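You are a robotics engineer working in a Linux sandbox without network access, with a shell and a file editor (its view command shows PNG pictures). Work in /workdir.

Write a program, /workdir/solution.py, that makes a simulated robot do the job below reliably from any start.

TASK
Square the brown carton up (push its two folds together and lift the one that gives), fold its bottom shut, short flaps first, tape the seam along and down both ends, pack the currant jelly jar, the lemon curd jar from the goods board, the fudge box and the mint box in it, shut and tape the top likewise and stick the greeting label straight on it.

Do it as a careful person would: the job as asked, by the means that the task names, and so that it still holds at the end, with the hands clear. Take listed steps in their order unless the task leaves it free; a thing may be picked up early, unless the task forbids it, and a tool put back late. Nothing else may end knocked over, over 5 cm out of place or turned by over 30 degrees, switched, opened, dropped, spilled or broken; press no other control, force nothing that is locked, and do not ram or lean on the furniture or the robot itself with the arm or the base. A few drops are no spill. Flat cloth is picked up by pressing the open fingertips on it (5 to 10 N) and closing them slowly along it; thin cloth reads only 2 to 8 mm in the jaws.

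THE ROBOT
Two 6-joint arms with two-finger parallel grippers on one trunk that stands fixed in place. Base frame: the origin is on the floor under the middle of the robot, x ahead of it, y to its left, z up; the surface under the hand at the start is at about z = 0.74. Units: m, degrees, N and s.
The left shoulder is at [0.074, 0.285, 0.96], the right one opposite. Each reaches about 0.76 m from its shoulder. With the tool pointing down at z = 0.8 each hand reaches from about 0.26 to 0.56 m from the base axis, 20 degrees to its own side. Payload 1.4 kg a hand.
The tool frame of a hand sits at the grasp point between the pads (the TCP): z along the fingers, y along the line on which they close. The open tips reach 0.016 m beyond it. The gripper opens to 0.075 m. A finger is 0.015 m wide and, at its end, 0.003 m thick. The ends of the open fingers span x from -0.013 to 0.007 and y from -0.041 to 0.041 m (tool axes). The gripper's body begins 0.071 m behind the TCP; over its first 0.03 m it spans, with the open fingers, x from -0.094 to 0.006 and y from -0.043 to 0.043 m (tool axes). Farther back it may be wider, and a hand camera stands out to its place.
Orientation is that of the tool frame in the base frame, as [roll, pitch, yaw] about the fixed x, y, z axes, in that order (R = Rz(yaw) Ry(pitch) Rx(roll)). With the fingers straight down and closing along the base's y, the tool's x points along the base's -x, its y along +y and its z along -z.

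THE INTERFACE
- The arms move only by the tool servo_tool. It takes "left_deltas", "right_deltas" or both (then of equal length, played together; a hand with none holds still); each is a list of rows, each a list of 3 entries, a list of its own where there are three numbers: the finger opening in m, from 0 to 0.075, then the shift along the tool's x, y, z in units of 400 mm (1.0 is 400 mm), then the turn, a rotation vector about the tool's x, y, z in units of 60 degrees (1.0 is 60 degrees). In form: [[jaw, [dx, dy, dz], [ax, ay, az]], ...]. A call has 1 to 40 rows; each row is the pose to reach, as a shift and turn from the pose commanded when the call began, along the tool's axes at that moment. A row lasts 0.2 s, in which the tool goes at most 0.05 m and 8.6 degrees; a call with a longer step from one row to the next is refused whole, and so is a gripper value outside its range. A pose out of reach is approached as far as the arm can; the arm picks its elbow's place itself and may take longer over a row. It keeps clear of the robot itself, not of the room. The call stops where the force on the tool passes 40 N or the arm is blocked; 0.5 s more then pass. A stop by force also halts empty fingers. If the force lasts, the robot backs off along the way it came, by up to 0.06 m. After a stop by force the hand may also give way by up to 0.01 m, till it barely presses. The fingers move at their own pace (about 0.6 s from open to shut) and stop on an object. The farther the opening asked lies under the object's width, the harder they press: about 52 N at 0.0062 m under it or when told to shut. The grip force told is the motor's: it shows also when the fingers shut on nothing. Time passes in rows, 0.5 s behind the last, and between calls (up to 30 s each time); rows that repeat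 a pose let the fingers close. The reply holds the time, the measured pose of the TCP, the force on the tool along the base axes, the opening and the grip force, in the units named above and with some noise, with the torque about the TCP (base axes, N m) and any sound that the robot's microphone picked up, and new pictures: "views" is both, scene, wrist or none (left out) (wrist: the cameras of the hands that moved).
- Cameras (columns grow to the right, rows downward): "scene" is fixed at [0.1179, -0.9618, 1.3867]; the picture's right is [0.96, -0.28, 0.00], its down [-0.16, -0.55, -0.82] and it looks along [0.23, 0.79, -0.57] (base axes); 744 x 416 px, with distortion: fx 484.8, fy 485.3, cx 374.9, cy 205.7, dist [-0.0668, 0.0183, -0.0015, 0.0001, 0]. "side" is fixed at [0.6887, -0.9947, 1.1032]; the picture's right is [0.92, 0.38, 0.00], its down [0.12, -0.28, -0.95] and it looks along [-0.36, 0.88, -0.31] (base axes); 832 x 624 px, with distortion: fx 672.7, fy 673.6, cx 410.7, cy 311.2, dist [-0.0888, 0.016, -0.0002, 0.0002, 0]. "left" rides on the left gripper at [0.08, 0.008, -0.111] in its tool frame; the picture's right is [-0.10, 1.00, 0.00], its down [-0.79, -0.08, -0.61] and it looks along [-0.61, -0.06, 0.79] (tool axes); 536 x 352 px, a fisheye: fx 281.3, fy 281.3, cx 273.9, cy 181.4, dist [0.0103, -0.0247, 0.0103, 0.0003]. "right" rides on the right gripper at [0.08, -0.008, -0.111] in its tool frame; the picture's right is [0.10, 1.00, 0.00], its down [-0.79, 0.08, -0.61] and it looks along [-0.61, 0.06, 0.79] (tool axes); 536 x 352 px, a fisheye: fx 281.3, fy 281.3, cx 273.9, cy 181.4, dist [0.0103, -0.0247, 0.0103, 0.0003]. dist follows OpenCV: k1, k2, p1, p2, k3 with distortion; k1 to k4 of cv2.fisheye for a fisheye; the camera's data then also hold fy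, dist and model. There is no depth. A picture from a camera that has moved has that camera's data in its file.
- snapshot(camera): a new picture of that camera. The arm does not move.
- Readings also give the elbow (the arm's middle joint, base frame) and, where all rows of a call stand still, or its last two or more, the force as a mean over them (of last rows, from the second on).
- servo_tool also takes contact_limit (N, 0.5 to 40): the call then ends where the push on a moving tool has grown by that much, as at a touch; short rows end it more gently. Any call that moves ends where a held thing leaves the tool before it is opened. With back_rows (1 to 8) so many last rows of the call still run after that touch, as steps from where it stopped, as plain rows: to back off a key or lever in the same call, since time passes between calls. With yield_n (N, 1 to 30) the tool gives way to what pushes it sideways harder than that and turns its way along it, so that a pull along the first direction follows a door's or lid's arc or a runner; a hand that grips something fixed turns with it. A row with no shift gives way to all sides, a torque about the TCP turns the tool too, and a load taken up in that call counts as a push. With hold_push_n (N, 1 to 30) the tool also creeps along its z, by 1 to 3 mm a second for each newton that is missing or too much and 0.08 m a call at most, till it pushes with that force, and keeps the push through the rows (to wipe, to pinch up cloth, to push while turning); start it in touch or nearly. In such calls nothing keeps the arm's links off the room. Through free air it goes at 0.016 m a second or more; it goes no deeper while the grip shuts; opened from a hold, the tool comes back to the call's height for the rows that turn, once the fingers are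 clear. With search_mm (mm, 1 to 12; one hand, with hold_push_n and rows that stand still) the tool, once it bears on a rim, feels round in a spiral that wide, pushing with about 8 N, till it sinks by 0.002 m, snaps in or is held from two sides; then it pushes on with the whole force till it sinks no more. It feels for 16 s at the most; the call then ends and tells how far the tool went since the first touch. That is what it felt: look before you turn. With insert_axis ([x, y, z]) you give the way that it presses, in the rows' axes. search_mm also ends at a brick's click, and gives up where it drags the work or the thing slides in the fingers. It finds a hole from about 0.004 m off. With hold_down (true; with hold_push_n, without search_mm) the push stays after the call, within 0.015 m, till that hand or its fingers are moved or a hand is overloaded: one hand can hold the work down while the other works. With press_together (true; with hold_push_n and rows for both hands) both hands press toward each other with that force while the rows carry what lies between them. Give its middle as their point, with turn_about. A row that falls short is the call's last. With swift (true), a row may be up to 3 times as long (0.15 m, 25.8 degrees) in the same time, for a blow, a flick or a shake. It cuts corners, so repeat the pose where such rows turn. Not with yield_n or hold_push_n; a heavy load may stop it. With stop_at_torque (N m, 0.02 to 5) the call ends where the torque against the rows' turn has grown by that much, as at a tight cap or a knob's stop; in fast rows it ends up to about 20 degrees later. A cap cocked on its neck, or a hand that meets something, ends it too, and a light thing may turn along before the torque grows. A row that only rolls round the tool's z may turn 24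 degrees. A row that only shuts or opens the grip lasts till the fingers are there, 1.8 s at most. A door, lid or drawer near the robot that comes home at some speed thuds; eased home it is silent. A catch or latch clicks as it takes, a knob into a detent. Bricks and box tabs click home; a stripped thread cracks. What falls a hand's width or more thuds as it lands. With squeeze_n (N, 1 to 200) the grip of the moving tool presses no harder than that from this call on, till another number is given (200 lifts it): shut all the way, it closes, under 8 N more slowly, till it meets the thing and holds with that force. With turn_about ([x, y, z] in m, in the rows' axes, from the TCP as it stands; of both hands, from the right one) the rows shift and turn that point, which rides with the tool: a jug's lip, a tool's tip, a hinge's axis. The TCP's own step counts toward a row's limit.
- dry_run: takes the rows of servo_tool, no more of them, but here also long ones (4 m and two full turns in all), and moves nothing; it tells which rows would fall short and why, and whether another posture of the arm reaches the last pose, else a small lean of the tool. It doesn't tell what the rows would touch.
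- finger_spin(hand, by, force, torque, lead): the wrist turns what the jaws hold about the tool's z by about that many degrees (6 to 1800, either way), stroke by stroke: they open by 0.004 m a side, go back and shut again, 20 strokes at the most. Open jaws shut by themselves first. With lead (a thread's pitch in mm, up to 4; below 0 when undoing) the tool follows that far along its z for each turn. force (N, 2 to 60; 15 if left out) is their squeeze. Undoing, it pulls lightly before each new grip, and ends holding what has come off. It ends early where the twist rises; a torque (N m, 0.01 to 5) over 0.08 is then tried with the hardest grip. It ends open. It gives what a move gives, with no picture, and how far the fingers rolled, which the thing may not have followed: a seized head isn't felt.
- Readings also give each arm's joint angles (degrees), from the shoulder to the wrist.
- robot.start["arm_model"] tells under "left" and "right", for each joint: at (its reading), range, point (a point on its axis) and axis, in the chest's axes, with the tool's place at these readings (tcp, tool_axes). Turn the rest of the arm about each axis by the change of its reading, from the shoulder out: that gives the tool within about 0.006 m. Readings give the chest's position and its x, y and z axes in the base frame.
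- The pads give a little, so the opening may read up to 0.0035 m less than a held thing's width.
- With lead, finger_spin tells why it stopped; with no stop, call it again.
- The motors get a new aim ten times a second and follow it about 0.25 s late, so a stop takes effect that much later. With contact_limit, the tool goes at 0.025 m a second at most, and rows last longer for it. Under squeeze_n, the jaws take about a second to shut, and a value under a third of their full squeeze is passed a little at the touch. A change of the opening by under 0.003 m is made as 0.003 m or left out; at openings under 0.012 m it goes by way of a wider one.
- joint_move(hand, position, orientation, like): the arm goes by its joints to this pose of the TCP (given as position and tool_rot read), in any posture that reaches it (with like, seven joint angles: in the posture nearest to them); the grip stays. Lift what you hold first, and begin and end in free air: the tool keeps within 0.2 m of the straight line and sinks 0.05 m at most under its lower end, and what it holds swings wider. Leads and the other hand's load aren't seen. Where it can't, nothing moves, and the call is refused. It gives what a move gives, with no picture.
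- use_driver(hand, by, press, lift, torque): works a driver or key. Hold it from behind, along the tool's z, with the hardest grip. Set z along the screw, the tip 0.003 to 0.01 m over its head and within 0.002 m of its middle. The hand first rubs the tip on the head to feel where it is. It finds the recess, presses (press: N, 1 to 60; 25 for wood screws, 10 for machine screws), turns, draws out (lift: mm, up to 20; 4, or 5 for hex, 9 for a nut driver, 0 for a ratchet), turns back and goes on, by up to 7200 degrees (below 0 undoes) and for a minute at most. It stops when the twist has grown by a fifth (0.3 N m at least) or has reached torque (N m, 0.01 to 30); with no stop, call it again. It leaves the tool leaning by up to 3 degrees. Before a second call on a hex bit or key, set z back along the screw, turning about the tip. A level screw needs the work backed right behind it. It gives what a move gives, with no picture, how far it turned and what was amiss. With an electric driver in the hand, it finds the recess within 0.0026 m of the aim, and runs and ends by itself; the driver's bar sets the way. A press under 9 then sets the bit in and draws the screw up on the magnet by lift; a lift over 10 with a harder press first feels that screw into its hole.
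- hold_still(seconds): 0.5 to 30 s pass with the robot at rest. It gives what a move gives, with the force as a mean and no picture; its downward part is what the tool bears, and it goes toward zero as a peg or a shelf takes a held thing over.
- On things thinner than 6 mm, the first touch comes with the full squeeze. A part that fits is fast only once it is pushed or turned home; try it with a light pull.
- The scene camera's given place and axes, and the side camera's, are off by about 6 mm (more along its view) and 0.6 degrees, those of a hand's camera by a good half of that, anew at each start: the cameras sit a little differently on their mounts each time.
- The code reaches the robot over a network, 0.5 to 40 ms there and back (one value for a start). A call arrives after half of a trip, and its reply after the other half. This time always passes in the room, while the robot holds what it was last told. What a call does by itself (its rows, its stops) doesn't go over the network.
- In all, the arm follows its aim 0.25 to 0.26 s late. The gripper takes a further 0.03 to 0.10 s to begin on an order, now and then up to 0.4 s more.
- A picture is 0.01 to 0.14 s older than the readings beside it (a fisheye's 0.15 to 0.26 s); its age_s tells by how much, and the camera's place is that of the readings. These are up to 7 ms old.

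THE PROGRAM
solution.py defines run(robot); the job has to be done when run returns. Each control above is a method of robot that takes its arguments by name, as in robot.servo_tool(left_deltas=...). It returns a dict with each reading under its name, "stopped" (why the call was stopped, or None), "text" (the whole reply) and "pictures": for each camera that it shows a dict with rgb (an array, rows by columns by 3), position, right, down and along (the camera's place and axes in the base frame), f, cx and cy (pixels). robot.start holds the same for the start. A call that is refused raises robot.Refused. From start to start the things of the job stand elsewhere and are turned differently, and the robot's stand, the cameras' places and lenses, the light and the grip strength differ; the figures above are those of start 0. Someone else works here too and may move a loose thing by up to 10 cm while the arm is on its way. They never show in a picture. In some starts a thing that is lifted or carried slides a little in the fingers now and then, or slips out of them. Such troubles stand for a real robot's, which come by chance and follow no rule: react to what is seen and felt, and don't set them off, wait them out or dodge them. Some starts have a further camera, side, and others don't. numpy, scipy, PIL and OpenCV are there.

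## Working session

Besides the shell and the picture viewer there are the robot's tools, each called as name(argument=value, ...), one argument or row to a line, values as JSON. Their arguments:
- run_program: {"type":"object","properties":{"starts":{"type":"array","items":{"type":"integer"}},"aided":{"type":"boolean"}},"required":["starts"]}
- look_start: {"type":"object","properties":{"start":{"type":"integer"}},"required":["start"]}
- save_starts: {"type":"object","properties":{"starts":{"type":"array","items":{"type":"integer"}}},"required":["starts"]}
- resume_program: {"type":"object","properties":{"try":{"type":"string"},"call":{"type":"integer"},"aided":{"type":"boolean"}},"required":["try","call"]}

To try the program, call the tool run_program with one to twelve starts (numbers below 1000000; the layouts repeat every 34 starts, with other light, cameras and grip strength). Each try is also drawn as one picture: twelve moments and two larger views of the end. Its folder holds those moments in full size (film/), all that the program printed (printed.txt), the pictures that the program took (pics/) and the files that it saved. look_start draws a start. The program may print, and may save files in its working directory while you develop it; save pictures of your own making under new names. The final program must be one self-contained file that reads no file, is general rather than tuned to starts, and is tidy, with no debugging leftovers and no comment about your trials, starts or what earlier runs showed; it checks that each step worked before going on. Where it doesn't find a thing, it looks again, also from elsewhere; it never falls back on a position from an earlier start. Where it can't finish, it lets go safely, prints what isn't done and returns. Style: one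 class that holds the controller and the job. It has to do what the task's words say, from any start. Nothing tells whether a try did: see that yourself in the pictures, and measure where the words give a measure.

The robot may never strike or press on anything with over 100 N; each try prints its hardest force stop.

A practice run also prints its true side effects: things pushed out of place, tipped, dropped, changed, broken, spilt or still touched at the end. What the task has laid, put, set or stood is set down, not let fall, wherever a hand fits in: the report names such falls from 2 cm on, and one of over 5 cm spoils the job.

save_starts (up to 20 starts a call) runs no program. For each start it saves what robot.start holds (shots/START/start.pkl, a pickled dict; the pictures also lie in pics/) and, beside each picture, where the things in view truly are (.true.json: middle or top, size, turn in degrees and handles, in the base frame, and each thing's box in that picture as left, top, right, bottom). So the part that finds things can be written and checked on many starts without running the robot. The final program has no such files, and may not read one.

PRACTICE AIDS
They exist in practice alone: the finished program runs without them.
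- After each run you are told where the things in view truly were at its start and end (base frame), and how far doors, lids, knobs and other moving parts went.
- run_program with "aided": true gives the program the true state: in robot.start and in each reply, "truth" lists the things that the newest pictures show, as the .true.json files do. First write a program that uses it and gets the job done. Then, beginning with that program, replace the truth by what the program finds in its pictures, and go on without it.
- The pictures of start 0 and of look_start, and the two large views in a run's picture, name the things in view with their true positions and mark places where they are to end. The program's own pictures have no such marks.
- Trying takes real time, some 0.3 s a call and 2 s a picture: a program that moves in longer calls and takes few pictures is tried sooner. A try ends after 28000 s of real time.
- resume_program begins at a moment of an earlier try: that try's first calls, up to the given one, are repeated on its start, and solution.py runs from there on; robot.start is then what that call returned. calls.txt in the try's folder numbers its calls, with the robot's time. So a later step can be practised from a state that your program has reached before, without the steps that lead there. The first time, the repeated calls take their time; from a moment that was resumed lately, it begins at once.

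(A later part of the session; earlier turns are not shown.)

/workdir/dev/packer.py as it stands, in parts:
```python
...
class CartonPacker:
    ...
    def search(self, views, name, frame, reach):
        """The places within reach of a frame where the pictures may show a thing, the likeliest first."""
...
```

```bash
cd /workdir; for s in 81 83; do grep -B22 "TROUBLE taping" runs/092_start$s/log.txt | grep -v "^--" | cut -c1-215; echo; done
```

```text
[233] 540s lay_tape:2049 l[428 -84 940] e[1 -0 -0] o2/1 r0 w0.0 
[234] 542s lay_tape:2051 r[513 -243 945] e[3 -1 0] o44/9 r1 w21.9 
[235] 542s gauge n347 hub [-0 1 0] turn -0.0 roller [0 1 0] truth centre[-6 5 -4] handle[-132 -20 25]
[236] 543s lay_tape:2052 r[500 -232 946] e[0 1 1] o40/9 r0 w21.9 
[237] 544s tape_along:1994 r[500 -232 933] e[-0 1 0] o42/9 r0 w21.9 
[238] 546s tape_along:1994 l[428 -83 939] e[1 0 -0] o1/1 r0 w0.0 r[494 -231 927] e[-6 1 -6] o12/3 r1 w21.9 F[2 -0 1] q[0 -1 -0 -1 0 -1] 
   [239] None ['heard: rip'] [-1.0, 0.6, 1.1] [0.5, 0.0, 1.9]
[239] 547s tape_along:1994 l[428 -83 939] e[1 0 -0] o1/1 r0 w0.0 r[494 -231 927] e[-6 1 -6] o1/0 r1 w21.9 F[0 0 2] q[0 -0 0 0 1 -0] rip 
[240] 549s tape_along:1996 l[428 -83 939] e[1 0 -0] o1/1 r0 w0.0 r[494 -229 928] e[-6 3 -5] o19/5 r1 w21.9 F[-2 -1 1] q[0 0 1 3 -0 1] 
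   [241] None ['heard: rip, rip, rip, rip'] [-0.6, 0.3, -1.1] [1.4, -0.9, 1.6]
   [242] None ['heard: rip, rip, rip, rip'] [-1.3, 0.4, 0.5] [0.6, 1.9, -2.2]
[242] 562s tape_along:1997 r[336 -99 891] e[-23 -0 -42] o19/3 r6 w21.9 F[1 2 -2] q[0 -0 -1 -2 1 -1] rip rip rip rip rip rip rip rip 
[243] 564s tape_along:1998 l[429 -83 939] e[1 1 -1] o1/1 r0 w0.0 r[357 -100 923] e[-2 -2 -10] o37/7 r2 w21.9 
[244] 566s lay_tape:2054 r[334 -75 931] e[1 -2 -2] o28/5 r0 w21.9 
[245] 566s steady:1945 l[409 -102 925] e[-0 1 -6] o8/1 r1 w0.0 
[246] 568s steady:1946 l[410 -103 920] e[0 -0 0] o2/1 r1 w0.0 
[247] 569s steady:1947 l[409 -104 921] e[-0 -1 1] o72/12 r1 w0.0 F[5 -1 13] q[0 4 3 2 10 -2] 
[248] 569s gauge n347 hub [-0 0 0] turn -0.0 roller [0 0 0] truth centre[-4 2 -6] handle[-131 -21 23]
[249] 571s lay_tape:2056 r[333 -74 909] e[0 -0 1] o19/3 r1 w21.9 
[250] 572s tape_wall:2008 r[342 -81 910] e[1 1 2] o23/4 r1 w21.9 
[251] 573s tape_wall:2008 l[408 -103 921] e[-1 -1 1] o77/14 r0 w0.0 F[2 -3 12] q[0 4 3 5 9 -2] r[348 -100 915] e[7 -19 7] o22/5 r3 w21.9 F[-2 4 -3] q[-1 -1 -1 -1 3 -4] 
[252] 575s tape_wall:2008 l[409 -104 921] e[-1 -2 1] o73/12 r0 w0.0 F[3 -1 13] q[0 4 2 3 10 -3] r[344 -87 909] e[3 -6 1] o27/5 r1 w21.9 
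[252] 575s TROUBLE taping its bottom RuntimeError('the carton gives way under the roller') ['<lambda>:2388', 'tape:2086', 'lay_tape:2057', 'tape_wall:2008', '<genexpr>:2008', 'stamp:1986', 'bear:1979']

[307] 659s lay_tape:2049 l[396 -131 941] e[0 0 1] o2/1 r0 w0.0 
[308] 661s lay_tape:2051 r[480 -320 945] e[-0 1 0] o38/9 r1 w21.9 
[309] 661s gauge n359 hub [-1 1 0] turn 0.0 roller [-1 1 0] truth centre[-6 3 3] handle[-132 -22 30]
[310] 662s lay_tape:2052 r[472 -309 947] e[1 0 3] o32/8 r0 w21.9 
[311] 663s tape_along:1994 r[470 -308 934] e[-1 1 2] o34/9 r0 w21.9 
   [312] None ['heard: rip'] [-4.9, 2.6, -1.7] [1.3, -1.2, -1.2]
[312] 664s tape_along:1994 l[396 -130 941] e[0 0 1] o3/1 r0 w0.0 r[465 -306 928] e[-6 3 -5] o10/3 r2 w21.9 F[1 -1 -1] q[0 -1 0 -2 0 -1] rip 
[313] 666s tape_along:1996 l[397 -130 941] e[0 0 1] o2/1 r0 w0.0 r[465 -306 929] e[-6 3 -4] o18/4 r2 w21.9 F[1 -2 3] q[0 0 1 3 -0 0] 
   [314] None ['heard: rip, rip, rip, rip'] [-4.8, 2.3, -0.4] [1.2, -1.4, 3.5]
   [315] None ['heard: rip, rip, rip, rip, rip'] [-5.0, 2.1, -0.5] [0.6, -1.2, 2.6]
[315] 679s tape_along:1997 r[342 -159 927] e[-4 3 -6] o11/2 r1 w21.9 F[1 -1 3] q[0 0 1 -1 -1 2] rip rip rip rip rip rip rip rip rip 
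[316] 681s tape_along:1998 l[397 -131 941] e[1 0 1] o3/1 r0 w0.0 r[345 -162 931] e[-0 -1 -2] o25/5 r1 w21.9 
[317] 683s lay_tape:2054 r[322 -134 933] e[0 -1 0] o21/4 r0 w21.9 
[318] 684s steady:1945 l[384 -140 925] e[-2 0 -7] o8/1 r1 w0.0 
[319] 685s steady:1946 l[385 -141 920] e[-1 -2 0] o1/0 r0 w0.0 
[320] 686s steady:1947 l[384 -143 921] e[-2 -3 1] o76/14 r1 w0.0 F[-1 1 11] q[0 4 2 4 10 -2] 
[321] 686s gauge n359 hub [0 0 0] turn 0.0 roller [0 0 0] truth centre[-4 1 3] handle[-130 -23 30]
[322] 688s lay_tape:2056 r[323 -132 908] e[0 1 1] o14/3 r0 w21.9 
[323] 689s tape_wall:2008 r[331 -141 912] e[1 1 4] o14/2 r1 w21.9 
   [324] None ['heard: rip'] [3.9, -4.0, 12.4] [-2.2, 3.8, -2.4]
[324] 691s tape_wall:2008 l[384 -142 921] e[-2 -2 1] o82/16 r1 w0.0 F[4 -4 12] q[0 5 2 8 9 -3] r[336 -151 920] e[6 -8 13] o21/7 r2 w21.9 F[-2 4 -2] q[-1 -0 -0 1 5 -4] rip 
[325] 692s tape_wall:2008 l[384 -142 921] e[-1 -2 1] o76/13 r0 w0.0 F[-3 2 10] q[0 5 2 4 9 -3] r[332 -143 913] e[2 -0 5] o14/2 r1 w21.9 
[325] 692s TROUBLE taping its bottom RuntimeError('the carton gives way under the roller') ['<lambda>:2388', 'tape:2086', 'lay_tape:2057', 'tape_wall:2008', '<genexpr>:2008', 'stamp:1986', 'bear:1979']
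[643] 1451s leave:1606 l[352 -188 880] e[-1 -0 -2] o2/1 r1 w24.6 
[644] 1452s leave:1607 l[337 -154 885] e[-1 0 -3] o6/1 r1 w24.6 
[645] 1456s lookout:1212 l[336 -163 954] e[-0 0 -3] o3/0 r0 w0.0 
[647] 1460s lookout:1212 r[379 -338 952] e[-2 -1 0] o4/0 r0 w0.0 
[648] 1460s fold(2) [433 -238 793] 126 err [2 3 1] [-0 -0 1] shear 0/0 fit 0.59 tl84/87 tr84/86 tf44/44 tb44/42
[648] 1460s real 1459 cpu 189 CK s10
[649] 1466s rest:684 l[362 445 965] e[-2 -1 -1] o3/0 r0 w0.0 
[650] 1473s reach_for:1235 r[231 -667 812] e[-1 1 -1] o4/1 r0 w50.2 
[651] 1473s confirm tape gun 1 fit 0.88 moved[-4 2] err[5 6] 1
[652] 1475s grasp:1596 r[238 -661 755] e[-2 2 0] o6/0 r0 w50.2 
[653] 1477s grasp:1598 r[239 -662 754] e[-2 1 -0] o6/1 r0 w21.9 
[655] 1480s lift:1893 r[239 -664 892] e[-1 -1 -3] o27/5 r0 w21.9 
[656] 1484s tack:2019 l[394 -181 929] e[2 0 3] o5/1 r1 w74.5 
[658] 1488s tack:2021 l[392 -182 871] e[-1 -1 6] o63/10 r1 w74.8 F[-0 1 7] q[-0 3 2 5 -0 0] 
[659] 1490s tack:2023 l[396 -188 863] e[4 -7 15] o82/14 r3 w25.9 F[-1 -0 8] q[0 4 2 8 -0 0] 
[660] 1497s tack:2028 r[491 -295 1075] e[-2 1 2] o33/9 r0 w21.9 
[661] 1497s gauge n376 hub [-0 1 -2] turn 1.0 roller [-0 1 -3] truth centre[-3 4 3] handle[-130 -21 30]
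[662] 1498s tack:2028 r[489 -315 881] e[-1 2 -0] o40/9 r0 w21.9 
[663] 1500s tape_along:1994 r[493 -316 865] e[3 0 6] o28/8 r1 w21.9 
[664] 1501s tape_along:1994 l[393 -184 854] e[1 -3 7] o73/12 r1 w25.9 F[0 1 8] q[0 3 2 7 -0 0] r[492 -325 854] e[2 -9 -4] o6/1 r1 w21.9 F[1 -1 -2] q[0 -0 -0 -1 -1 1] 
[665] 1503s tape_along:1994 l[393 -184 854] e[1 -3 6] o73/12 r1 w25.9 F[0 0 8] q[0 3 2 7 -0 0] r[490 -330 849] e[0 -14 -9] o8/3 r2 w21.9 F[-1 -0 -1] q[0 0 0 0 -1 2] 
[666] 1504s tape_along:1994 l[393 -184 854] e[1 -3 6] o73/12 r1 w25.9 F[-0 0 8] q[0 3 2 7 -0 0] r[492 -326 851] e[2 -9 -7] o41/8 r2 w21.9 
[666] 1504s TROUBLE taping its top RuntimeError('the carton gives way under the roller') ['<lambda>:2392', 'tape:2085', 'tack:2029', 'tape_along:1994', 'stamp:1986', 'bear:1979']
```

```bash
cd /workdir; python3 - <<'E'
import glob,re
import numpy as np
for f in sorted(glob.glob('runs/08[4-9]*_start*/log.txt')+glob.glob('runs/09*_start*/log.txt')):
    L=[l for l in open(f) if l[0]=='[']
    out=[];hd=0;g=None
    for i,l in enumerate(L):
        m=re.search(r'\(\d\) \[[^\]]*\] (-?\d+) err \[([^\]]*)\]',l)
        if m:hd=np.radians(int(m.group(1)));cm=m.group(2)
        m=re.search(r'truth centre\[([^\]]*)\]',l)
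        if m:g=m.group(1)
        if ' tape_along:' in l and ' l[' not in l and ' F[' in l and ' tape_along:' in L[i-1]:
            def e(l):
                v=np.array(re.search(r' r\[[^\]]*\] e\[([^\]]*)\]',l).group(1).split(),float)
                return f"{v[0]*np.cos(hd)+v[1]*np.sin(hd):.0f},{-v[0]*np.sin(hd)+v[1]*np.cos(hd):.0f},{v[2]:.0f}"
            out.append(f"g[{g}] {e(L[i-1])} > {e(l)}")
    print(f[5:-8],' | '.join(out))
E
```

```text
084_start36 
084_start39 
084_start42 
084_start43 
085_start44 
085_start45 
085_start46 
085_start47 
086_start52 
086_start65 
086_start68 
086_start78 
087_start69 g[-4 6 2] 6,1,-4 > 6,3,-4 | g[-5 6 2] 6,1,-4 > 5,-0,-5 | g[-5 6 -0] 8,2,-5 > 4,0,-6 | g[-2 6 -1] 1,-2,-1 > 2,-0,-1
087_start71 g[-4 -1 1] 4,2,-4 > 1,3,-3 | g[-4 -2 0] 2,2,-3 > 3,1,-5
087_start72 g[-3 -3 1] 2,1,-1 > 1,1,-2 | g[-3 -3 1] 1,-1,-1 > 1,0,-4 | g[-4 -3 1] 3,0,-3 > 4,3,-3 | g[-5 -2 1] 3,0,-2 > 3,0,-4
087_start74 g[-3 2 -2] 4,1,-3 > 3,1,-3 | g[-2 3 -3] 1,1,-2 > 3,-0,-5 | g[-2 3 -4] 4,-0,-2 > 2,1,-2 | g[-3 3 -5] 3,0,-2 > 3,1,-5
088_start3 
088_start37 
089_start3 
089_start37 
090_start36 
090_start39 
090_start69 
090_start72 
091_start71 g[-2 -1 -0] 3,1,-2 > 1,1,-2 | g[-5 -0 1] 3,1,-3 > 4,1,-6 | g[-5 -0 4] 4,-0,-4 > 3,1,-4 | g[-5 0 4] 1,2,-4 > 1,3,-6
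091_start75 g[-1 3 1] 1,-0,-1 > 1,1,-1 | g[-1 2 2] 1,-2,0 > 2,-1,-1 | g[-1 3 1] 1,-1,0 > 1,0,-0 | g[-0 3 2] 0,-1,1 > 0,0,-1
091_start79 g[-2 1 -6] 3,1,-2 > 3,2,-2 | g[-2 1 -6] 2,1,-2 > 5,-0,-4 | g[-3 0 -6] 1,0,-3 > 3,2,-3 | g[-3 0 -6] 1,3,-3 > 2,1,-4
091_start80 g[-3 5 -2] 4,0,-2 > 5,3,-2 | g[-2 4 -2] 3,0,-2 > 5,-3,-4 | g[-2 5 -5] 2,-1,-2 > 3,2,-2 | g[-1 4 -4] 4,-0,-2 > 4,-0,-4
092_start81 g[-6 5 -4] 6,1,-5 > 4,3,-5 | g[-6 5 -4] 6,2,-5 > 17,16,-42 | g[-5 5 -4] 6,-0,-5 > 6,-0,-7 | g[-6 5 -5] 4,-1,-5 > 4,3,-5 | g[-6 4 -5] 6,0,-5 > 4,-1,-6
092_start82 g[-2 -2 -1] 2,-2,0 > 1,-1,0 | g[-2 -2 -1] 2,-2,0 > 4,-3,-1 | g[-4 -2 -1] 3,-1,-2 > 2,-0,-2 | g[-4 -1 -1] 4,0,-2 > 1,0,-3
092_start83 g[-6 4 3] 5,4,-5 > 7,5,-5 | g[-6 3 3] 6,3,-4 > 5,1,-6 | g[-4 4 2] 4,2,-3 > 6,0,-6 | g[-4 2 1] 2,1,-2 > 4,2,-3 | g[-3 4 2] 1,-1,-2 > 3,2,-4
092_start84 g[-5 3 -2] 5,-1,-5 > 6,2,-5 | g[-6 3 -3] 6,2,-4 > 5,0,-5 | g[-4 3 -3] 4,-0,-3 > 5,1,-3 | g[-4 3 -3] 4,-2,-3 > 3,-1,-4
```

```bash
cd /workdir; grep -v -E "lookout|rest:|^   " runs/092_start82/log.txt | awk '/CK s7/{f=1} /CK s10/{exit} f' | cut -c1-160 | grep -v -E "take_flap|leave|poise|gauge|pinch|put_down" | head -110
```

```text
[354] 805s real 828 cpu 107 CK s7
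[356] 813s reach_for:1235 r[412 26 841] e[5 3 4] o8/1 r1 w74.6 
[359] 817s confirm fudge box 1 fit 0.83 moved[-1 2] err[3 1] -1
[360] 819s grasp:1596 r[408 27 782] e[2 2 5] o9/1 r1 w74.6 
[362] 824s grasp:1598 r[407 26 778] e[1 1 1] o1/0 r0 w49.8 
[363] 825s lift:1893 r[406 26 803] e[-1 1 -4] o14/2 r0 w49.8 
[366] 829s TROUBLE packing the fudge box RuntimeError('the fudge box has slipped out of the right hand') ['<lambda>:2390', 'pack:2299', 'lower_in:2260', 'go:650
[366] 829s real 845 cpu 109 CK trouble366
[376] 844s recover(2) [449 -197 793] 130 err [5 -1 0] [-0 0 -1] shear 0/1 fit 0.72 
[381] 854s found fudge box [437 -7] err [4 0] 0
[393] 885s shove(2) [434 -225 793] 125 err [4 -1 0] [-0 0 -0] shear 0/1 fit 0.63 
[394] 891s reach_for:1235 l[431 -4 863] e[1 1 -1] o5/1 r0 w75.0 
[395] 891s confirm fudge box 1 fit 1.30 moved[0 -1] err[5 -1] -0
[396] 893s grasp:1596 l[441 -10 807] e[1 -1 2] o9/1 r0 w75.0 
[397] 896s grasp:1598 l[440 -9 805] e[0 -1 -1] o6/1 r0 w49.8 
[398] 897s lift:1893 l[439 -7 840] e[-2 1 -5] o14/2 r1 w49.8 
[416] 939s shove(2) [446 -201 793] 131 err [2 -2 0] [-0 0 1] shear 0/1 fit 0.51 
[418] 951s reach_for:1235 r[329 27 866] e[2 2 1] o3/1 r1 w75.0 
[421] 955s confirm fudge box 1 fit 1.24 moved[-1 4] err[5 1] -0
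[422] 957s grasp:1596 r[328 30 808] e[2 1 3] o7/1 r1 w75.0 
[424] 961s grasp:1598 r[327 30 806] e[2 1 1] o1/0 r0 w49.8 
[425] 963s lift:1893 r[327 28 878] e[1 -0 -5] o13/2 r1 w49.8 
[426] 967s lower_in:2260 r[427 -159 996] e[-1 -0 -4] o7/2 r1 w49.8 
[428] 970s lower_in(1) [450 -199 793] 131 err [6 1 0] [-0 0 1] shear 0/1 fit 0.54 
[430] 977s lower_in:2266 r[411 -130 896] e[-2 -1 -2] o6/1 r1 w49.8 
[433] 983s lower_in:2268 r[411 -131 821] e[-2 -2 0] o4/1 r0 w49.8 
[434] 985s lower_in:2269 r[411 -130 811] e[-2 -1 5] o7/1 r0 w49.8 
[435] 986s lower_in:2275 r[411 -129 811] e[-2 -0 5] o8/0 r0 w49.8 
[436] 987s lower_in:2276 r[415 -128 808] e[2 1 2] o6/1 r1 w57.8 
[437] 990s lower_in:2278 r[427 -158 983] e[-0 0 3] o3/1 r0 w57.8 
[440] 993s confirm fudge box 1 fit 1.07 moved[-2 2] err[5 0] -1
[440] 993s found fudge box [424 -116] err [5 0] -1
[444] 999s pack(2) [446 -199 793] 130 err [3 0 0] [-0 0 -0] shear 0/1 fit 0.62 
[444] 999s real 990 cpu 128 CK s8
[445] 1003s reach_for:1235 l[407 112 832] e[1 -1 1] o3/0 r0 w74.6 
[446] 1003s confirm mint box 1 fit 1.04 moved[0 0] err[5 -2] -0
[447] 1005s grasp:1596 l[437 111 779] e[-0 0 0] o3/0 r0 w74.6 
[448] 1008s grasp:1598 l[437 111 778] e[1 -0 -1] o2/0 r0 w49.8 
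[449] 1009s lift:1893 l[435 112 816] e[-2 1 -3] o12/2 r1 w49.8 
[457] 1025s reach_for:1235 r[333 22 840] e[-4 -0 3] o9/1 r0 w74.6 
[460] 1029s confirm mint box 1 fit 1.17 moved[0 2] err[6 0] 0
[461] 1031s grasp:1596 r[339 26 777] e[2 2 0] o7/1 r0 w74.6 
[462] 1034s grasp:1598 r[337 25 773] e[0 1 -4] o3/0 r0 w49.8 
[463] 1036s lift:1893 r[337 24 873] e[0 0 -6] o12/2 r1 w49.8 
[464] 1040s lower_in:2260 r[412 -177 971] e[-0 -1 -2] o5/1 r0 w49.6 
[466] 1043s lower_in(1) [450 -199 793] 130 err [7 1 0] [-0 -0 -0] shear 0/1 fit 0.59 
[468] 1050s lower_in:2266 r[382 -165 872] e[0 -0 1] o1/1 r0 w49.6 
[469] 1052s lower_in:2268 r[379 -164 799] e[-3 0 6] o8/0 r0 w49.6 
[470] 1054s lower_in:2269 r[375 -166 792] e[-7 -2 14] o17/1 r1 w49.6 
[471] 1055s lower_in:2275 r[375 -166 791] e[-7 -2 13] o18/1 r2 w49.6 
[472] 1057s lower_in:2276 r[374 -168 793] e[-8 -3 15] o20/2 r2 w57.6 
[473] 1060s lower_in:2278 r[412 -176 951] e[-0 -0 -2] o3/1 r0 w57.6 
[476] 1063s confirm mint box 1 fit 1.13 moved[-10 -2] err[3 -1] -0
[476] 1063s found mint box [370 -175] err [3 -1] 0
[480] 1070s pack(2) [448 -199 793] 130 err [4 -0 1] [0 -0 -1] shear 0/1 fit 0.62 
[480] 1070s real 1051 cpu 134 CK s9
[485] 1082s crease:1706 r[516 -283 840] e[-0 -1 -0] o26/5 r1 w2.6 F[-0 -1 8] q[0 3 1 1 1 1] 
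[486] 1086s crease:1707 r[514 -283 841] e[-1 -1 1] o45/10 r0 w2.6 F[-2 -3 10] q[0 3 2 3 -6 1] 
[487] 1087s crease:1712 r[461 -264 863] e[-3 1 -9] o24/5 r2 w29.9 F[1 -3 3] q[0 1 1 2 -4 1] 
[488] 1088s crease:1715 r[460 -262 857] e[-1 1 -8] o21/5 r1 w29.9 F[-1 -1 1] q[0 1 0 3 -3 2] 
[489] 1090s crease:1715 r[459 -262 851] e[-1 -2 -4] o19/5 r1 w29.8 F[-5 -2 3] q[0 2 0 2 -2 0] 
[490] 1091s crease:1715 r[458 -262 840] e[-0 -3 -6] o11/1 r1 w29.4 F[-5 0 2] q[-0 2 0 -0 -1 -1] 
[491] 1092s crease:1715 r[459 -263 832] e[1 -3 -5] o16/2 r1 w29.6 F[1 0 4] q[-0 2 1 -1 -0 -1] 
[492] 1093s crease:1715 r[460 -264 829] e[0 -3 1] o22/1 r1 w29.4 F[0 0 10] q[-0 2 1 -2 -0 -1] 
[494] 1110s crease:1719 r[458 -261 867] e[0 -2 -4] o9/1 r1 w29.6 
[498] 1116s fold(2) [449 -198 793] 129 err [4 -1 0] [0 -0 -0] shear 2/1 fit 0.79 tl63/63
[504] 1130s crease:1706 r[382 -115 839] e[-0 -0 -1] o37/8 r0 w2.6 F[-0 -2 7] q[0 2 2 4 0 -0] 
[505] 1133s crease:1707 r[381 -115 840] e[-1 -0 -0] o37/7 r1 w2.6 F[-7 1 7] q[-0 2 -0 -3 6 -2] 
[506] 1135s crease:1712 r[411 -150 866] e[-1 -1 -6] o23/6 r1 w29.9 F[3 1 3] q[-0 0 1 -3 5 -1] 
[507] 1136s crease:1715 r[413 -153 855] e[-2 -1 -7] o17/4 r1 w29.8 F[2 1 4] q[-0 0 1 -0 4 -1] 
[508] 1138s crease:1715 r[413 -152 844] e[-4 3 -6] o26/5 r1 w29.4 F[3 1 2] q[-0 0 1 3 2 -1] 
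[509] 1139s crease:1715 r[412 -151 832] e[-6 4 -5] o31/6 r2 w29.4 F[0 1 7] q[0 1 2 3 1 -0] 
[510] 1140s crease:1715 r[414 -156 825] e[-1 -3 0] o37/7 r1 w29.3 F[-0 -2 10] q[-0 2 2 3 -1 0] 
[511] 1141s crease:1715 r[414 -156 824] e[3 -7 10] o46/8 r3 w29.1 F[-4 -1 16] q[-0 4 2 2 -3 1] 
[513] 1159s crease:1719 r[418 -155 871] e[1 1 -0] o5/1 r0 w29.4 
[517] 1164s fold(2) [451 -196 793] 129 err [4 1 0] [0 0 -1] shear 2/1 fit 0.72 tl63/63 tr-2/68
[528] 1185s fold(2) [451 -197 793] 130 err [3 0 1] [0 -0 0] shear 2/1 fit 0.75 tl63/63 tr-1/68
[540] 1208s fold(2) [451 -197 793] 130 err [3 0 1] [0 -0 0] shear 2/1 fit 0.70 tl63/63 tr-2/68
[552] 1232s fold(2) [451 -196 793] 129 err [4 1 1] [0 -0 -1] shear 2/1 fit 0.65 tl63/63 tr2/68
[552] 1232s TROUBLE folding its top RuntimeError('a top flap does not stay down') ['<lambda>:2391', 'fold:1800']
[552] 1232s real 1199 cpu 148 CK trouble552
[562] 1253s recover(2) [452 -197 793] 129 err [4 -0 1] [0 0 -1] shear 2/1 fit 0.77 tl64/63 tr68/68
[564] 1259s fold_long:1764 r[435 -212 888] e[-2 -2 3] o8/1 r0 w75.0 
[566] 1263s fold_long:1767 r[437 -210 835] e[0 0 1] o15/2 r0 w75.0 F[1 -1 4] q[0 1 1 0 0 0] 
[572] 1276s fold_long:1778 l[470 -102 847] e[-2 -2 3] o55/9 r0 w2.6 F[-1 0 5] q[-0 2 1 5 0 -0] 
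[573] 1279s fold_long:1779 l[468 -104 846] e[-3 -4 2] o51/9 r2 w2.6 F[-2 2 8] q[0 2 1 5 -0 -1] 
[574] 1281s fold_long:1781 r[410 -230 939] e[0 1 1] o4/1 r0 w75.0 
[575] 1282s fold_long:1783 l[469 -103 846] e[-3 -3 1] o45/8 r2 w2.6 F[-2 2 6] q[-0 2 1 5 -0 -0] 
[576] 1283s fold_long:1783 l[469 -103 845] e[-3 -3 1] o44/8 r2 w2.6 F[-1 2 6] q[0 2 1 4 -0 -0] 
[577] 1284s fold_long:1783 l[469 -103 845] e[-2 -3 1] o44/8 r3 w2.6 F[-2 3 9] q[0 3 0 4 0 -2] 
[579] 1301s fold_long:1786 l[470 -104 845] e[-1 -4 0] o5/1 r1 w2.6 
[585] 1309s fold(2) [452 -198 793] 129 err [4 1 1] [0 -0 -0] shear 2/1 fit 0.72 tl84/85 tr84/87 tb42/41
[591] 1326s fold_long:1778 l[355 -204 847] e[-1 -2 3] o54/9 r0 w2.6 F[-1 -1 5] q[-0 2 1 6 -0 -0] 
[592] 1329s fold_long:1779 l[356 -201 847] e[-1 -0 2] o55/9 r1 w2.6 F[1 -2 7] q[-0 2 1 5 0 0] 
[593] 1330s fold_long:1783 l[356 -201 846] e[-0 0 2] o49/9 r1 w2.6 F[-2 2 8] q[-0 2 1 5 0 -0] 
[594] 1331s fold_long:1783 l[357 -201 846] e[0 0 1] o45/8 r1 w2.6 F[-1 0 5] q[-0 2 0 6 0 -1] 
[595] 1332s fold_long:1783 l[356 -201 845] e[-0 -0 1] o43/8 r1 w2.6 F[-1 2 4] q[-0 2 1 5 0 -1] 
[597] 1349s fold_long:1786 l[357 -201 845] e[1 0 1] o3/1 r0 w2.6 
[603] 1360s fold(2) [453 -199 793] 129 err [4 -0 1] [0 -0 -0] shear 2/1 fit 0.62 tl84/87 tr84/87 tf41/44 tb42/41
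```

```bash
cd /workdir; for s in 092_start83 091_start79 091_start80; do echo == $s; awk '/CK s1$/{exit} 1' runs/$s/log.txt | grep -E "pin_and_swing|drag\(" | grep -v " r\[[^]]*\] e\[[^]]*\] o[0-9/]* r[0-9]* w0.0 $" | cut -c1-190 | head -24; done
```

```text
== 092_start83
[40] 89s drag(2) [447 -313 746] -103 err [1 3 -0] [-0 0 0] shear 88/88 fit 0.50 
[42] 97s pin_and_swing:1464 l[320 -228 766] e[2 -0 3] o11/1 r0 w0.0 
[43] 98s pin_and_swing:1465 l[319 -228 750] e[-1 1 1] o5/1 r0 w0.0 
[45] 102s pin_and_swing:1467 l[340 -235 752] e[-2 -2 3] o7/1 r0 w0.0 
[46] 103s pin_and_swing:1469 l[342 -228 746] e[-3 -1 1] o29/4 r1 w0.0 F[-1 -3 4] q[-0 2 0 1 -1 0] 
[47] 104s pin_and_swing:1471 l[344 -230 747] e[-2 -2 2] o73/11 r0 w0.0 F[-4 3 10] q[-1 4 2 5 -2 1] 
[52] 109s pin_and_swing:1483 l[336 -234 743] e[-10 -6 -2] o59/8 r2 w0.0 F[-2 8 12] q[0 4 1 -0 -6 1] r[306 -436 752] e[3 28 6] o7/1 r6 w0.0 F[-0 -2 -0] q[0 -0 0 1 -1 1] 
[55] 112s pin_and_swing:1493 l[343 -230 744] e[-3 -2 -1] o4/1 r1 w0.0 
[56] 114s pin_and_swing:1494 l[329 -224 761] e[-2 1 -4] o6/0 r0 w0.0 
[60] 118s pin_and_swing(2) [459 -298 746] -110 err [2 3 -0] [-0 -0 -0] shear 88/88 fit 0.52 
[62] 128s pin_and_swing:1464 l[340 -197 762] e[-1 0 2] o9/1 r0 w0.0 
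[63] 129s pin_and_swing:1465 l[342 -200 747] e[-2 -2 2] o5/0 r0 w0.0 
[65] 133s pin_and_swing:1467 l[363 -206 749] e[-1 -0 3] o6/1 r0 w0.0 
[66] 134s pin_and_swing:1469 l[365 -200 746] e[-3 1 1] o27/3 r1 w0.0 F[-3 5 3] q[-0 2 0 1 -1 0] 
[67] 135s pin_and_swing:1471 l[366 -201 746] e[-2 -0 1] o81/11 r1 w0.0 F[-1 1 12] q[-1 5 2 4 -4 1] 
[73] 142s pin_and_swing:1483 l[362 -201 745] e[-6 -0 0] o65/11 r1 w0.0 F[-3 10 14] q[1 4 1 -3 -10 1] r[295 -427 745] e[-2 3 -1] o29/7 r1 w0.0 F[-2 -7 -1] q[1 -0 0 2 -7 2] 
[74] 143s pin_and_swing:1483 l[363 -202 746] e[-6 -0 1] o65/10 r1 w0.0 F[-1 6 13] q[1 4 1 -2 -10 1] r[296 -426 765] e[-2 3 -2] o32/7 r0 w0.0 F[-1 -7 -3] q[1 -0 -0 3 -7 2] 
[75] 144s pin_and_swing:1483 l[360 -205 744] e[-9 -4 -1] o62/10 r2 w0.0 F[-2 7 13] q[1 4 1 -2 -9 1] r[302 -390 804] e[2 32 12] o6/1 r8 w0.0 F[-2 1 -1] q[0 -1 -0 0 -1 1] 
[78] 148s pin_and_swing:1493 l[366 -202 745] e[-3 -0 -0] o5/0 r1 w0.0 
[79] 149s pin_and_swing:1494 l[353 -195 762] e[-2 1 -3] o5/1 r1 w0.0 
[83] 153s pin_and_swing(2) [468 -288 746] -113 err [3 5 -0] [-0 0 -0] shear 88/88 fit 0.44 
[94] 176s drag(2) [447 -311 746] -112 err [2 3 -0] [-0 0 -0] shear 88/88 fit 0.55 
[96] 184s pin_and_swing:1464 l[331 -208 766] e[-1 -0 3] o9/1 r0 w0.0 
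[97] 185s pin_and_swing:1465 l[332 -210 752] e[-2 -1 3] o6/0 r0 w0.0 
== 091_start79
[41] 88s drag(2) [520 -251 746] -75 err [-3 -4 -0] [0 0 0] shear 88/88 fit 0.55 
[43] 97s pin_and_swing:1464 l[360 -216 766] e[-1 0 1] o8/1 r0 w0.0 
[44] 98s pin_and_swing:1465 l[363 -215 752] e[-0 1 2] o7/0 r0 w0.0 
[47] 104s pin_and_swing:1467 l[383 -213 754] e[-1 -2 3] o6/0 r1 w0.0 
[48] 104s pin_and_swing:1469 l[382 -206 746] e[-3 -2 1] o28/4 r1 w0.0 F[-1 2 5] q[-0 2 0 1 -1 0] 
[49] 106s pin_and_swing:1471 l[383 -208 749] e[-2 -4 4] o78/12 r1 w0.0 F[-2 2 10] q[-1 4 2 6 -2 1] 
[55] 113s pin_and_swing:1483 l[383 -209 746] e[-2 -5 1] o59/7 r1 w0.0 F[-6 8 12] q[-1 4 1 1 -5 1] r[460 -449 745] e[-4 3 -1] o41/9 r1 w0.0 F[4 -7 -1] q[2 0 1 5 -6 1] 
[56] 114s pin_and_swing:1483 l[383 -209 746] e[-2 -5 1] o60/8 r1 w0.0 F[-5 6 12] q[-1 4 1 1 -5 1] r[459 -448 764] e[-4 2 -3] o43/9 r1 w0.0 F[8 -8 -1] q[2 -1 1 6 -6 2] 
[57] 115s pin_and_swing:1483 l[381 -213 744] e[-4 -9 -1] o57/7 r2 w0.0 F[-4 6 11] q[-1 4 1 1 -5 1] r[454 -433 795] e[-7 11 3] o37/7 r3 w0.0 F[8 -5 -1] q[2 -0 0 5 -5 1] 
[58] 117s pin_and_swing:1483 l[382 -213 744] e[-4 -9 -1] o60/7 r2 w0.0 F[-5 5 12] q[-1 4 1 1 -4 1] r[437 -389 830] e[-20 37 3] o7/1 r9 w0.0 F[3 -2 -1] q[0 -1 0 0 -0 1] 
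[61] 121s pin_and_swing:1491 l[385 -208 744] e[-0 -4 -1] o4/1 r1 w0.0 
[62] 122s pin_and_swing:1492 l[370 -208 761] e[-0 0 -4] o6/1 r0 w0.0 
[66] 127s pin_and_swing(2) [521 -232 746] -78 err [-2 -5 -0] [0 0 1] shear 88/88 fit 0.56 
[77] 146s drag(2) [521 -267 746] -75 err [-2 -4 -0] [0 0 0] shear 88/88 fit 0.58 
[79] 155s pin_and_swing:1464 l[359 -235 766] e[-2 -2 4] o10/1 r1 w0.0 
[80] 156s pin_and_swing:1465 l[362 -232 749] e[-3 1 1] o7/0 r0 w0.0 
[83] 162s pin_and_swing:1467 l[385 -231 754] e[-0 -4 5] o7/0 r1 w0.0 
[84] 162s pin_and_swing:1469 l[385 -224 747] e[-1 -3 2] o29/4 r1 w0.0 F[0 -0 1] q[-0 2 0 2 -1 0] 
[85] 164s pin_and_swing:1471 l[387 -227 749] e[0 -6 4] o78/12 r1 w0.0 F[-1 -1 10] q[-1 4 2 6 -2 1] 
[91] 170s pin_and_swing:1483 l[385 -230 747] e[-1 -10 2] o64/8 r2 w0.0 F[-3 5 11] q[-1 4 1 2 -5 1] r[461 -464 744] e[-5 4 -2] o47/10 r1 w0.0 F[3 -6 -1] q[2 1 2 6 -4 1] 
[92] 172s pin_and_swing:1483 l[385 -231 747] e[-1 -10 2] o64/8 r2 w0.0 F[-3 3 11] q[-1 4 1 2 -5 1] r[460 -462 764] e[-5 4 -3] o46/11 r1 w0.0 F[2 -7 -2] q[2 0 1 7 -5 2] 
[93] 173s pin_and_swing:1483 l[386 -231 746] e[-1 -10 1] o62/8 r2 w0.0 F[-5 7 11] q[-0 4 1 2 -5 1] r[459 -455 792] e[-5 5 -0] o45/10 r2 w0.0 F[3 -8 -1] q[2 -0 1 6 -5 2] 
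[94] 174s pin_and_swing:1483 l[386 -231 747] e[-1 -10 2] o65/8 r3 w0.0 F[-4 4 10] q[-0 4 1 2 -4 1] r[452 -433 826] e[-7 9 -1] o38/9 r3 w0.0 F[1 -4 0] q[2 0 1 6 -4 1] 
[95] 176s pin_and_swing:1483 l[386 -231 747] e[-0 -10 2] o73/10 r3 w0.0 F[-4 5 11] q[-1 4 1 4 -4 1] r[440 -393 861] e[-9 14 -3] o26/6 r4 w0.0 F[3 -5 2] q[1 0 1 4 -1 1] 
== 091_start80
[41] 86s drag(2) [486 -306 746] -75 err [-4 0 -0] [-0 -0 0] shear 88/88 fit 0.44 
[43] 95s pin_and_swing:1464 l[321 -256 768] e[0 -2 4] o6/1 r1 w0.0 
[44] 96s pin_and_swing:1465 l[323 -255 752] e[-1 -2 3] o7/1 r0 w0.0 
[47] 102s pin_and_swing:1467 l[343 -245 746] e[-3 2 -4] o6/1 r1 w0.0 
[48] 103s pin_and_swing:1469 l[344 -240 744] e[-2 1 -1] o26/3 r1 w0.0 F[-0 -5 4] q[-0 1 1 1 -2 -0] 
[49] 104s pin_and_swing:1471 l[344 -241 744] e[-2 0 -1] o85/12 r1 w0.0 F[-4 6 12] q[-1 4 3 4 -4 1] 
[56] 113s pin_and_swing:1483 l[344 -239 744] e[-2 2 -1] o55/6 r1 w0.0 F[-5 2 13] q[-1 4 2 -3 -6 2] r[415 -464 755] e[-16 39 9] o4/1 r9 w0.0 F[-0 0 -0] q[0 0 0 0 -0 0] 
[59] 117s pin_and_swing:1491 l[344 -240 744] e[-2 1 -1] o3/1 r1 w0.0 
[60] 118s pin_and_swing:1492 l[330 -241 756] e[-1 4 -9] o15/2 r1 w0.0 
[64] 123s pin_and_swing(2) [491 -279 746] -83 err [-4 1 -0] [-0 -0 -0] shear 88/88 fit 0.46 
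[66] 134s pin_and_swing:1464 l[340 -244 766] e[0 1 3] o10/1 r0 w0.0 
[67] 135s pin_and_swing:1465 l[342 -242 748] e[-1 2 0] o5/0 r0 w0.0 
[70] 141s pin_and_swing:1467 l[362 -242 751] e[-2 -1 3] o6/1 r1 w0.0 
[71] 142s pin_and_swing:1469 l[364 -237 746] e[-2 -2 1] o32/4 r1 w0.0 F[-4 6 5] q[-0 2 1 2 -1 -0] 
[72] 143s pin_and_swing:1471 l[365 -240 749] e[-1 -4 4] o79/12 r1 w0.0 F[-2 2 9] q[-1 4 2 6 -2 0] 
[77] 148s pin_and_swing:1483 l[364 -247 747] e[-2 -12 2] o68/9 r3 w0.0 F[-4 8 11] q[-0 4 1 4 -4 1] r[406 -466 743] e[-3 5 -3] o38/8 r1 w0.0 F[3 -9 -2] q[1 0 1 5 -5 1] 
[78] 149s pin_and_swing:1483 l[364 -247 747] e[-2 -12 2] o69/9 r3 w0.0 F[-4 6 10] q[-0 4 1 4 -4 1] r[405 -464 763] e[-3 5 -4] o41/9 r1 w0.0 F[3 -7 -2] q[2 -0 0 7 -5 1] 
[79] 150s pin_and_swing:1483 l[364 -247 747] e[-2 -12 2] o67/9 r3 w0.0 F[-4 7 10] q[-0 4 1 3 -4 1] r[405 -456 794] e[-3 6 2] o42/9 r2 w0.0 F[6 -9 -1] q[2 -0 1 6 -5 2] 
[80] 152s pin_and_swing:1483 l[364 -247 747] e[-2 -12 2] o70/9 r3 w0.0 F[-2 3 10] q[-0 4 1 3 -4 1] r[401 -436 828] e[-4 8 1] o33/7 r2 w0.0 F[3 -6 1] q[1 -0 1 4 -5 1] 
[81] 154s pin_and_swing:1483 l[364 -248 747] e[-2 -13 2] o78/11 r3 w0.0 F[-3 4 11] q[-0 4 2 5 -4 1] r[394 -397 864] e[-7 11 0] o18/3 r3 w0.0 F[2 -5 0] q[1 -0 1 1 -3 1] 
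[82] 155s pin_and_swing:1483 l[363 -248 747] e[-2 -13 2] o89/13 r4 w0.0 F[-2 -1 11] q[-0 4 2 7 -3 1] r[391 -353 880] e[-3 8 -6] o11/2 r2 w0.0 F[4 -4 0] q[1 -1 1 0 -2 1] 
[83] 157s pin_and_swing:1483 l[363 -248 746] e[-3 -13 1] o98/15 r3 w0.0 F[-2 4 11] q[-1 5 2 8 -2 1] r[386 -307 884] e[-2 3 -7] o10/2 r1 w0.0 F[4 -3 0] q[1 -1 0 1 -2 1] 
[84] 159s pin_and_swing:1483 l[363 -248 747] e[-2 -13 2] o99/15 r4 w0.0 F[-2 1 11] q[-1 5 2 8 -2 1] r[379 -256 874] e[-2 4 -3] o9/2 r1 w0.0 F[5 -2 -1] q[0 -1 0 0 -2 0] 
[85] 160s pin_and_swing:1483 l[364 -248 747] e[-2 -13 2] o95/14 r3 w0.0 F[-0 -1 10] q[-0 4 2 8 -1 1] r[374 -220 850] e[-2 1 -0] o8/1 r1 w0.0 F[3 -3 3] q[1 0 1 -1 -1 0] 
```

```bash
cd /workdir; cat src/50_fit.py; ls dev/*.py
```

```text
    # ------------------------------------------------------------------ matching shapes to pictures

    @staticmethod
    def tones(rgb):
        """Redness, blueness and lightness of colours, on a log scale."""
        return np.log(rgb.astype(np.float32) + 10) @ np.float32([[1, 0, 0], [-1, -1, 1], [0, 1, 0]])

    def slopes(self, rgb):
        """Colour gradients as complex numbers (down the rows + i along them), in units of the picture's grain."""
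        tones = cv2.GaussianBlur(self.tones(rgb) * np.float32([1.5, 1.5, 1]), (0, 0), 0.9)
        slopes = cv2.Sobel(tones, -1, 0, 1) + np.complex64(1j) * cv2.Sobel(tones, -1, 1, 0)
        return slopes / (2 * np.median(np.linalg.norm(slopes[::3, ::3], axis=-1)) + 0.004)

    @staticmethod
    def edge_field(slopes, floor=1.0):
        """Strength and doubled direction of the edges, much the same for faint and for strong ones."""
        field = (slopes ** 2).sum(-1) / (cv2.GaussianBlur((np.abs(slopes) ** 2).sum(-1), (0, 0), 2.5) + floor)
        field = np.dstack([field.real, field.imag]).astype(np.float32)
        return field - cv2.GaussianBlur(field, (0, 0), 8)

    @staticmethod
    def outline(parts, spacing=0.006):
        """Points and directions along the edges of boxes and the upper rims of round parts."""
        points, ways = [], []
        for part in parts:
            half = part.half
            if part.rounding:
                axes = spin(2, np.linspace(0, 360, int(9 * half[0] / spacing) + 6, endpoint=False))
                lines = [(axes @ (half * [1, 0, 1]), axes[..., 1])]
            else:
                lines = []
                for axis, signs in itertools.product(np.flatnonzero(half > 0.005), lattice([1, -1], [1, -1])):
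                    count, way = int(2 * half[axis] / spacing), np.eye(3)[axis]
                    along = ((np.arange(count) + 0.5) * 2 / count - 1)[:, None] * way
                    if axis or signs[1] not in part.seamless:
                        lines.append((half * (np.insert(signs, axis, 0) + along), np.tile(way, (count, 1))))
            points += [place(part.frame, line) for line, _ in lines]
            ways += [way @ part.frame[:3, :3].T for _, way in lines]
        return np.vstack(points), np.vstack(ways)

    @staticmethod
    def in_sight(eye, points, solids):
        """Which points have no solid between them and the eye."""
        free = np.ones(len(points), bool)
        for solid in solids:
            start = (points - solid.frame[:3, 3]) @ solid.frame[:3, :3]
            way = (eye - points) @ solid.frame[:3, :3] + 1e-12
            half = solid.half - 0.0002 - np.array([0.3, 0.3, 0]) * solid.rounding
            times = np.array([(-half - start) / way, (half - start) / way])
            enter, leave = times.min(0).max(1), times.max(0).min(1)
            free &= (enter > leave) | (leave < 0) | (enter > 1)
        return free

    def sighted(self, view, points, ways, solids):
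        """Which edge points a picture shows, and the doubled direction across each edge there."""
        uv = self.project(view, points)
        along = (self.project(view, points + 0.001 * ways) - uv) @ [1j, 1]
        seen = self.resample(view, points[None])[1][0] & self.in_sight(view.frame[:3, 3], points, solids)
        seen &= np.abs(along) * np.linalg.norm(points - view.frame[:3, 3], axis=1) > 0.0003 * view.focal[0]
        across = -(along[seen] / np.abs(along[seen])) ** 2
        return seen, np.c_[across.real, across.imag]

    def support(self, view, points, across, blur=0.0):
        """How well edge points [option, point] lie on a picture's edges, blurred by so many metres."""
        if not view.fields:
            view.fields[0] = self.edge_field(self.slopes(view.rgb))
        width = round(blur * view.focal[0] / np.linalg.norm(points[0].mean(0) - view.frame[:3, 3]))
        if width not in view.fields:
            view.fields[width] = cv2.GaussianBlur(view.fields[0], (0, 0), width) * np.hypot(1, width / 1.3)
        values, seen = self.resample(view, points, view.fields[width])
        return (values * across).sum(-1) * seen

    def occluders(self, name):
        return [box for key, box in self.obstacles.items() if not key.startswith((name, "table", "leaflet"))]

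    def match(self, views, name, parts, frame, reach=0.012, turn=6.0, finest=0.0015):
        """Slide and turn a shape on its level until its edges lie on the pictures': its frame and how well it fits."""
        steps = np.array(list(itertools.product(range(-3, 4), range(-3, 4), range(-3, 4) if turn else [0]))) / 3
        while True:
            local, ways = self.outline(parts, 0.006 if reach < 0.006 else 0.012)
            frames = pose(frame[:3, 3] + steps * [reach, reach, 0], spin(2, steps[:, 2] * turn) @ frame[:3, :3])
            solids = self.posed(parts, frame) + self.occluders(name)
            total, count = np.zeros(len(steps)), 0
            for view in views:
                seen, across = self.sighted(view, place(frame, local), ways @ frame[:3, :3].T, solids)
                if seen.any():
                    total += self.support(view, place(frames, local[seen]), across, reach / 4).sum(1)
                    count += seen.sum()
            frame = frames[np.argmax(total - 1e-6 * np.abs(steps).sum(1))]
            if reach < finest:
                return frame, total.max() / (count + 0.1 * len(local))
            reach, turn = reach / 2.5, turn / 2.5

    @staticmethod
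    def posed(parts, frame):
        return [block(frame @ part.frame, 2 * part.half, part.rounding, part.seamless) for part in parts]

    def level_field(self, views, points):
        """The edges that all pictures agree on at a level grid of points."""
        total, weights = 0, 0.5
        for view in views:
            rgb, seen = self.resample(view, points)
            steep = unit(view.frame[:3, 3] - points)[..., 2]
            weight = cv2.erode(np.float32(seen * np.clip(3 * steep - 1, 0, 1)), np.ones((5, 5)))[..., None]
            if weight.any():
                tones = cv2.GaussianBlur(self.tones(rgb) * np.float32([1.5, 1.5, 1]), (0, 0), 0.7)
                slopes = cv2.Sobel(tones, -1, 0, 1) + np.complex64(1j) * cv2.Sobel(tones, -1, 1, 0)
                total = total + weight * slopes / np.hypot(np.linalg.norm(slopes, axis=-1, keepdims=True), 0.15)
                weights = weights + weight
        return self.edge_field(total / weights + np.zeros(points.shape), 0.03)

    def likely_places(self, views, parts, frame, reach, turns):
        """Frames within reach of a given one at which a shape's top outline is seen, the likeliest first."""
        points, ways = self.outline(self.posed(parts, frame), 0.002)
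        top = (points[:, 2] > points[:, 2].max() - 0.013) & (np.abs(ways[:, 2]) < 0.2)
        top &= self.in_sight(frame[:3, 3] + 50 * UP, points, self.posed(parts, frame))
        level, points, ways = points[top, 2].mean(), (points[top] - frame[:3, 3]) @ [1, 1j, 0], ways[top] @ [1, 1j, 0]
        step = max(0.002, np.abs(points).max() / 65)
        half = int(np.abs(points).max() / step) + 3
        far = np.broadcast_to(reach, 2) + half * step
        grid = self.grid(pose(np.r_[frame[:2, 3], level]), (-far[0], far[0]), (-far[1], far[1]), step)
        field = cv2.GaussianBlur(self.level_field(views, grid), (0, 0), 0.8)
        angles = np.arange(-turns, turns + 0.01, 2.5 * np.degrees(1 / half))
        scores = []
        for turn in np.exp(1j * np.radians(angles)):
            at, across = points * turn / step + half * (1 + 1j), -(ways * turn) ** 2 / len(points)
            pattern = np.zeros((2 * half + 1, 2 * half + 1, 2), np.float32)
            np.add.at(pattern, tuple(np.rint([at.real, at.imag]).astype(int)), np.c_[across.real, across.imag])
            scores.append(cv2.matchTemplate(field, pattern, cv2.TM_CCORR))
        best, which = np.max(scores, 0), np.argmax(scores, 0)
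        peaks = sorted(zip(*np.nonzero(best >= cv2.dilate(best, np.ones((9, 9))))), key=lambda at: -best[at])[:25]
        return [(pose(np.r_[grid[i + half, j + half, :2], frame[2, 3]], spin(2, angles[which[i, j]]) @ frame[:3, :3]),
                 best[i, j]) for i, j in peaks]

    def hue_share(self, views, frame, hues):
        """For each point of a frame that should have a hue and is in view: the share of pictures that agree."""
        shares = []
        for hue, point in hues:
            points, agree = self.grid(pose(place(frame, point)), (-0.005, 0.006), (-0.005, 0.006), 0.005), [[0] * 3]
            for view in views:
                rgb, seen = self.resample(view, points)
                agree.append((self.tones(rgb[seen]) - self.wood[view.name]) @ HUES[hue] > 1)
            shares += [np.concatenate(agree).mean()] * (sum(map(len, agree)) > 3)
        return shares or [0.0 if hues else 1.0]
dev/ba.py
dev/ba2.py
dev/ba3.py
dev/balls.py
dev/build.py
dev/dry.py
dev/dryq.py
dev/e_block.py
dev/e_square.py
dev/e_tip.py
dev/exp.py
dev/exp_old.py
dev/lay.py
dev/lib.py
dev/lk.py
dev/mont.py
dev/onpaper.py
dev/packer.py
dev/paper.py
dev/pv.py
dev/show.py
dev/sub.py
dev/sv.py
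dev/t1.py
dev/t10.py
dev/t11.py
dev/t12.py
dev/t13.py
dev/t14.py
dev/t15.py
dev/t16.py
dev/t2.py
dev/t20.py
dev/t21.py
dev/t22.py
dev/t23.py
dev/t3.py
dev/t30.py
dev/t4.py
dev/t40.py
dev/t41.py
dev/t42.py
dev/t43.py
dev/t44.py
dev/t45.py
dev/t46.py
dev/t47.py
dev/t48.py
dev/t5.py
dev/t6.py
dev/t7.py
dev/t8.py
dev/t9.py
dev/t_bottom.py
dev/t_lean.py
dev/t_long.py
dev/t_one.py
dev/t_pinch.py
dev/t_steady.py
dev/t_tail.py
dev/t_tape.py
dev/t_top.py
dev/tab.py
dev/tab2.py
dev/trial.py
```

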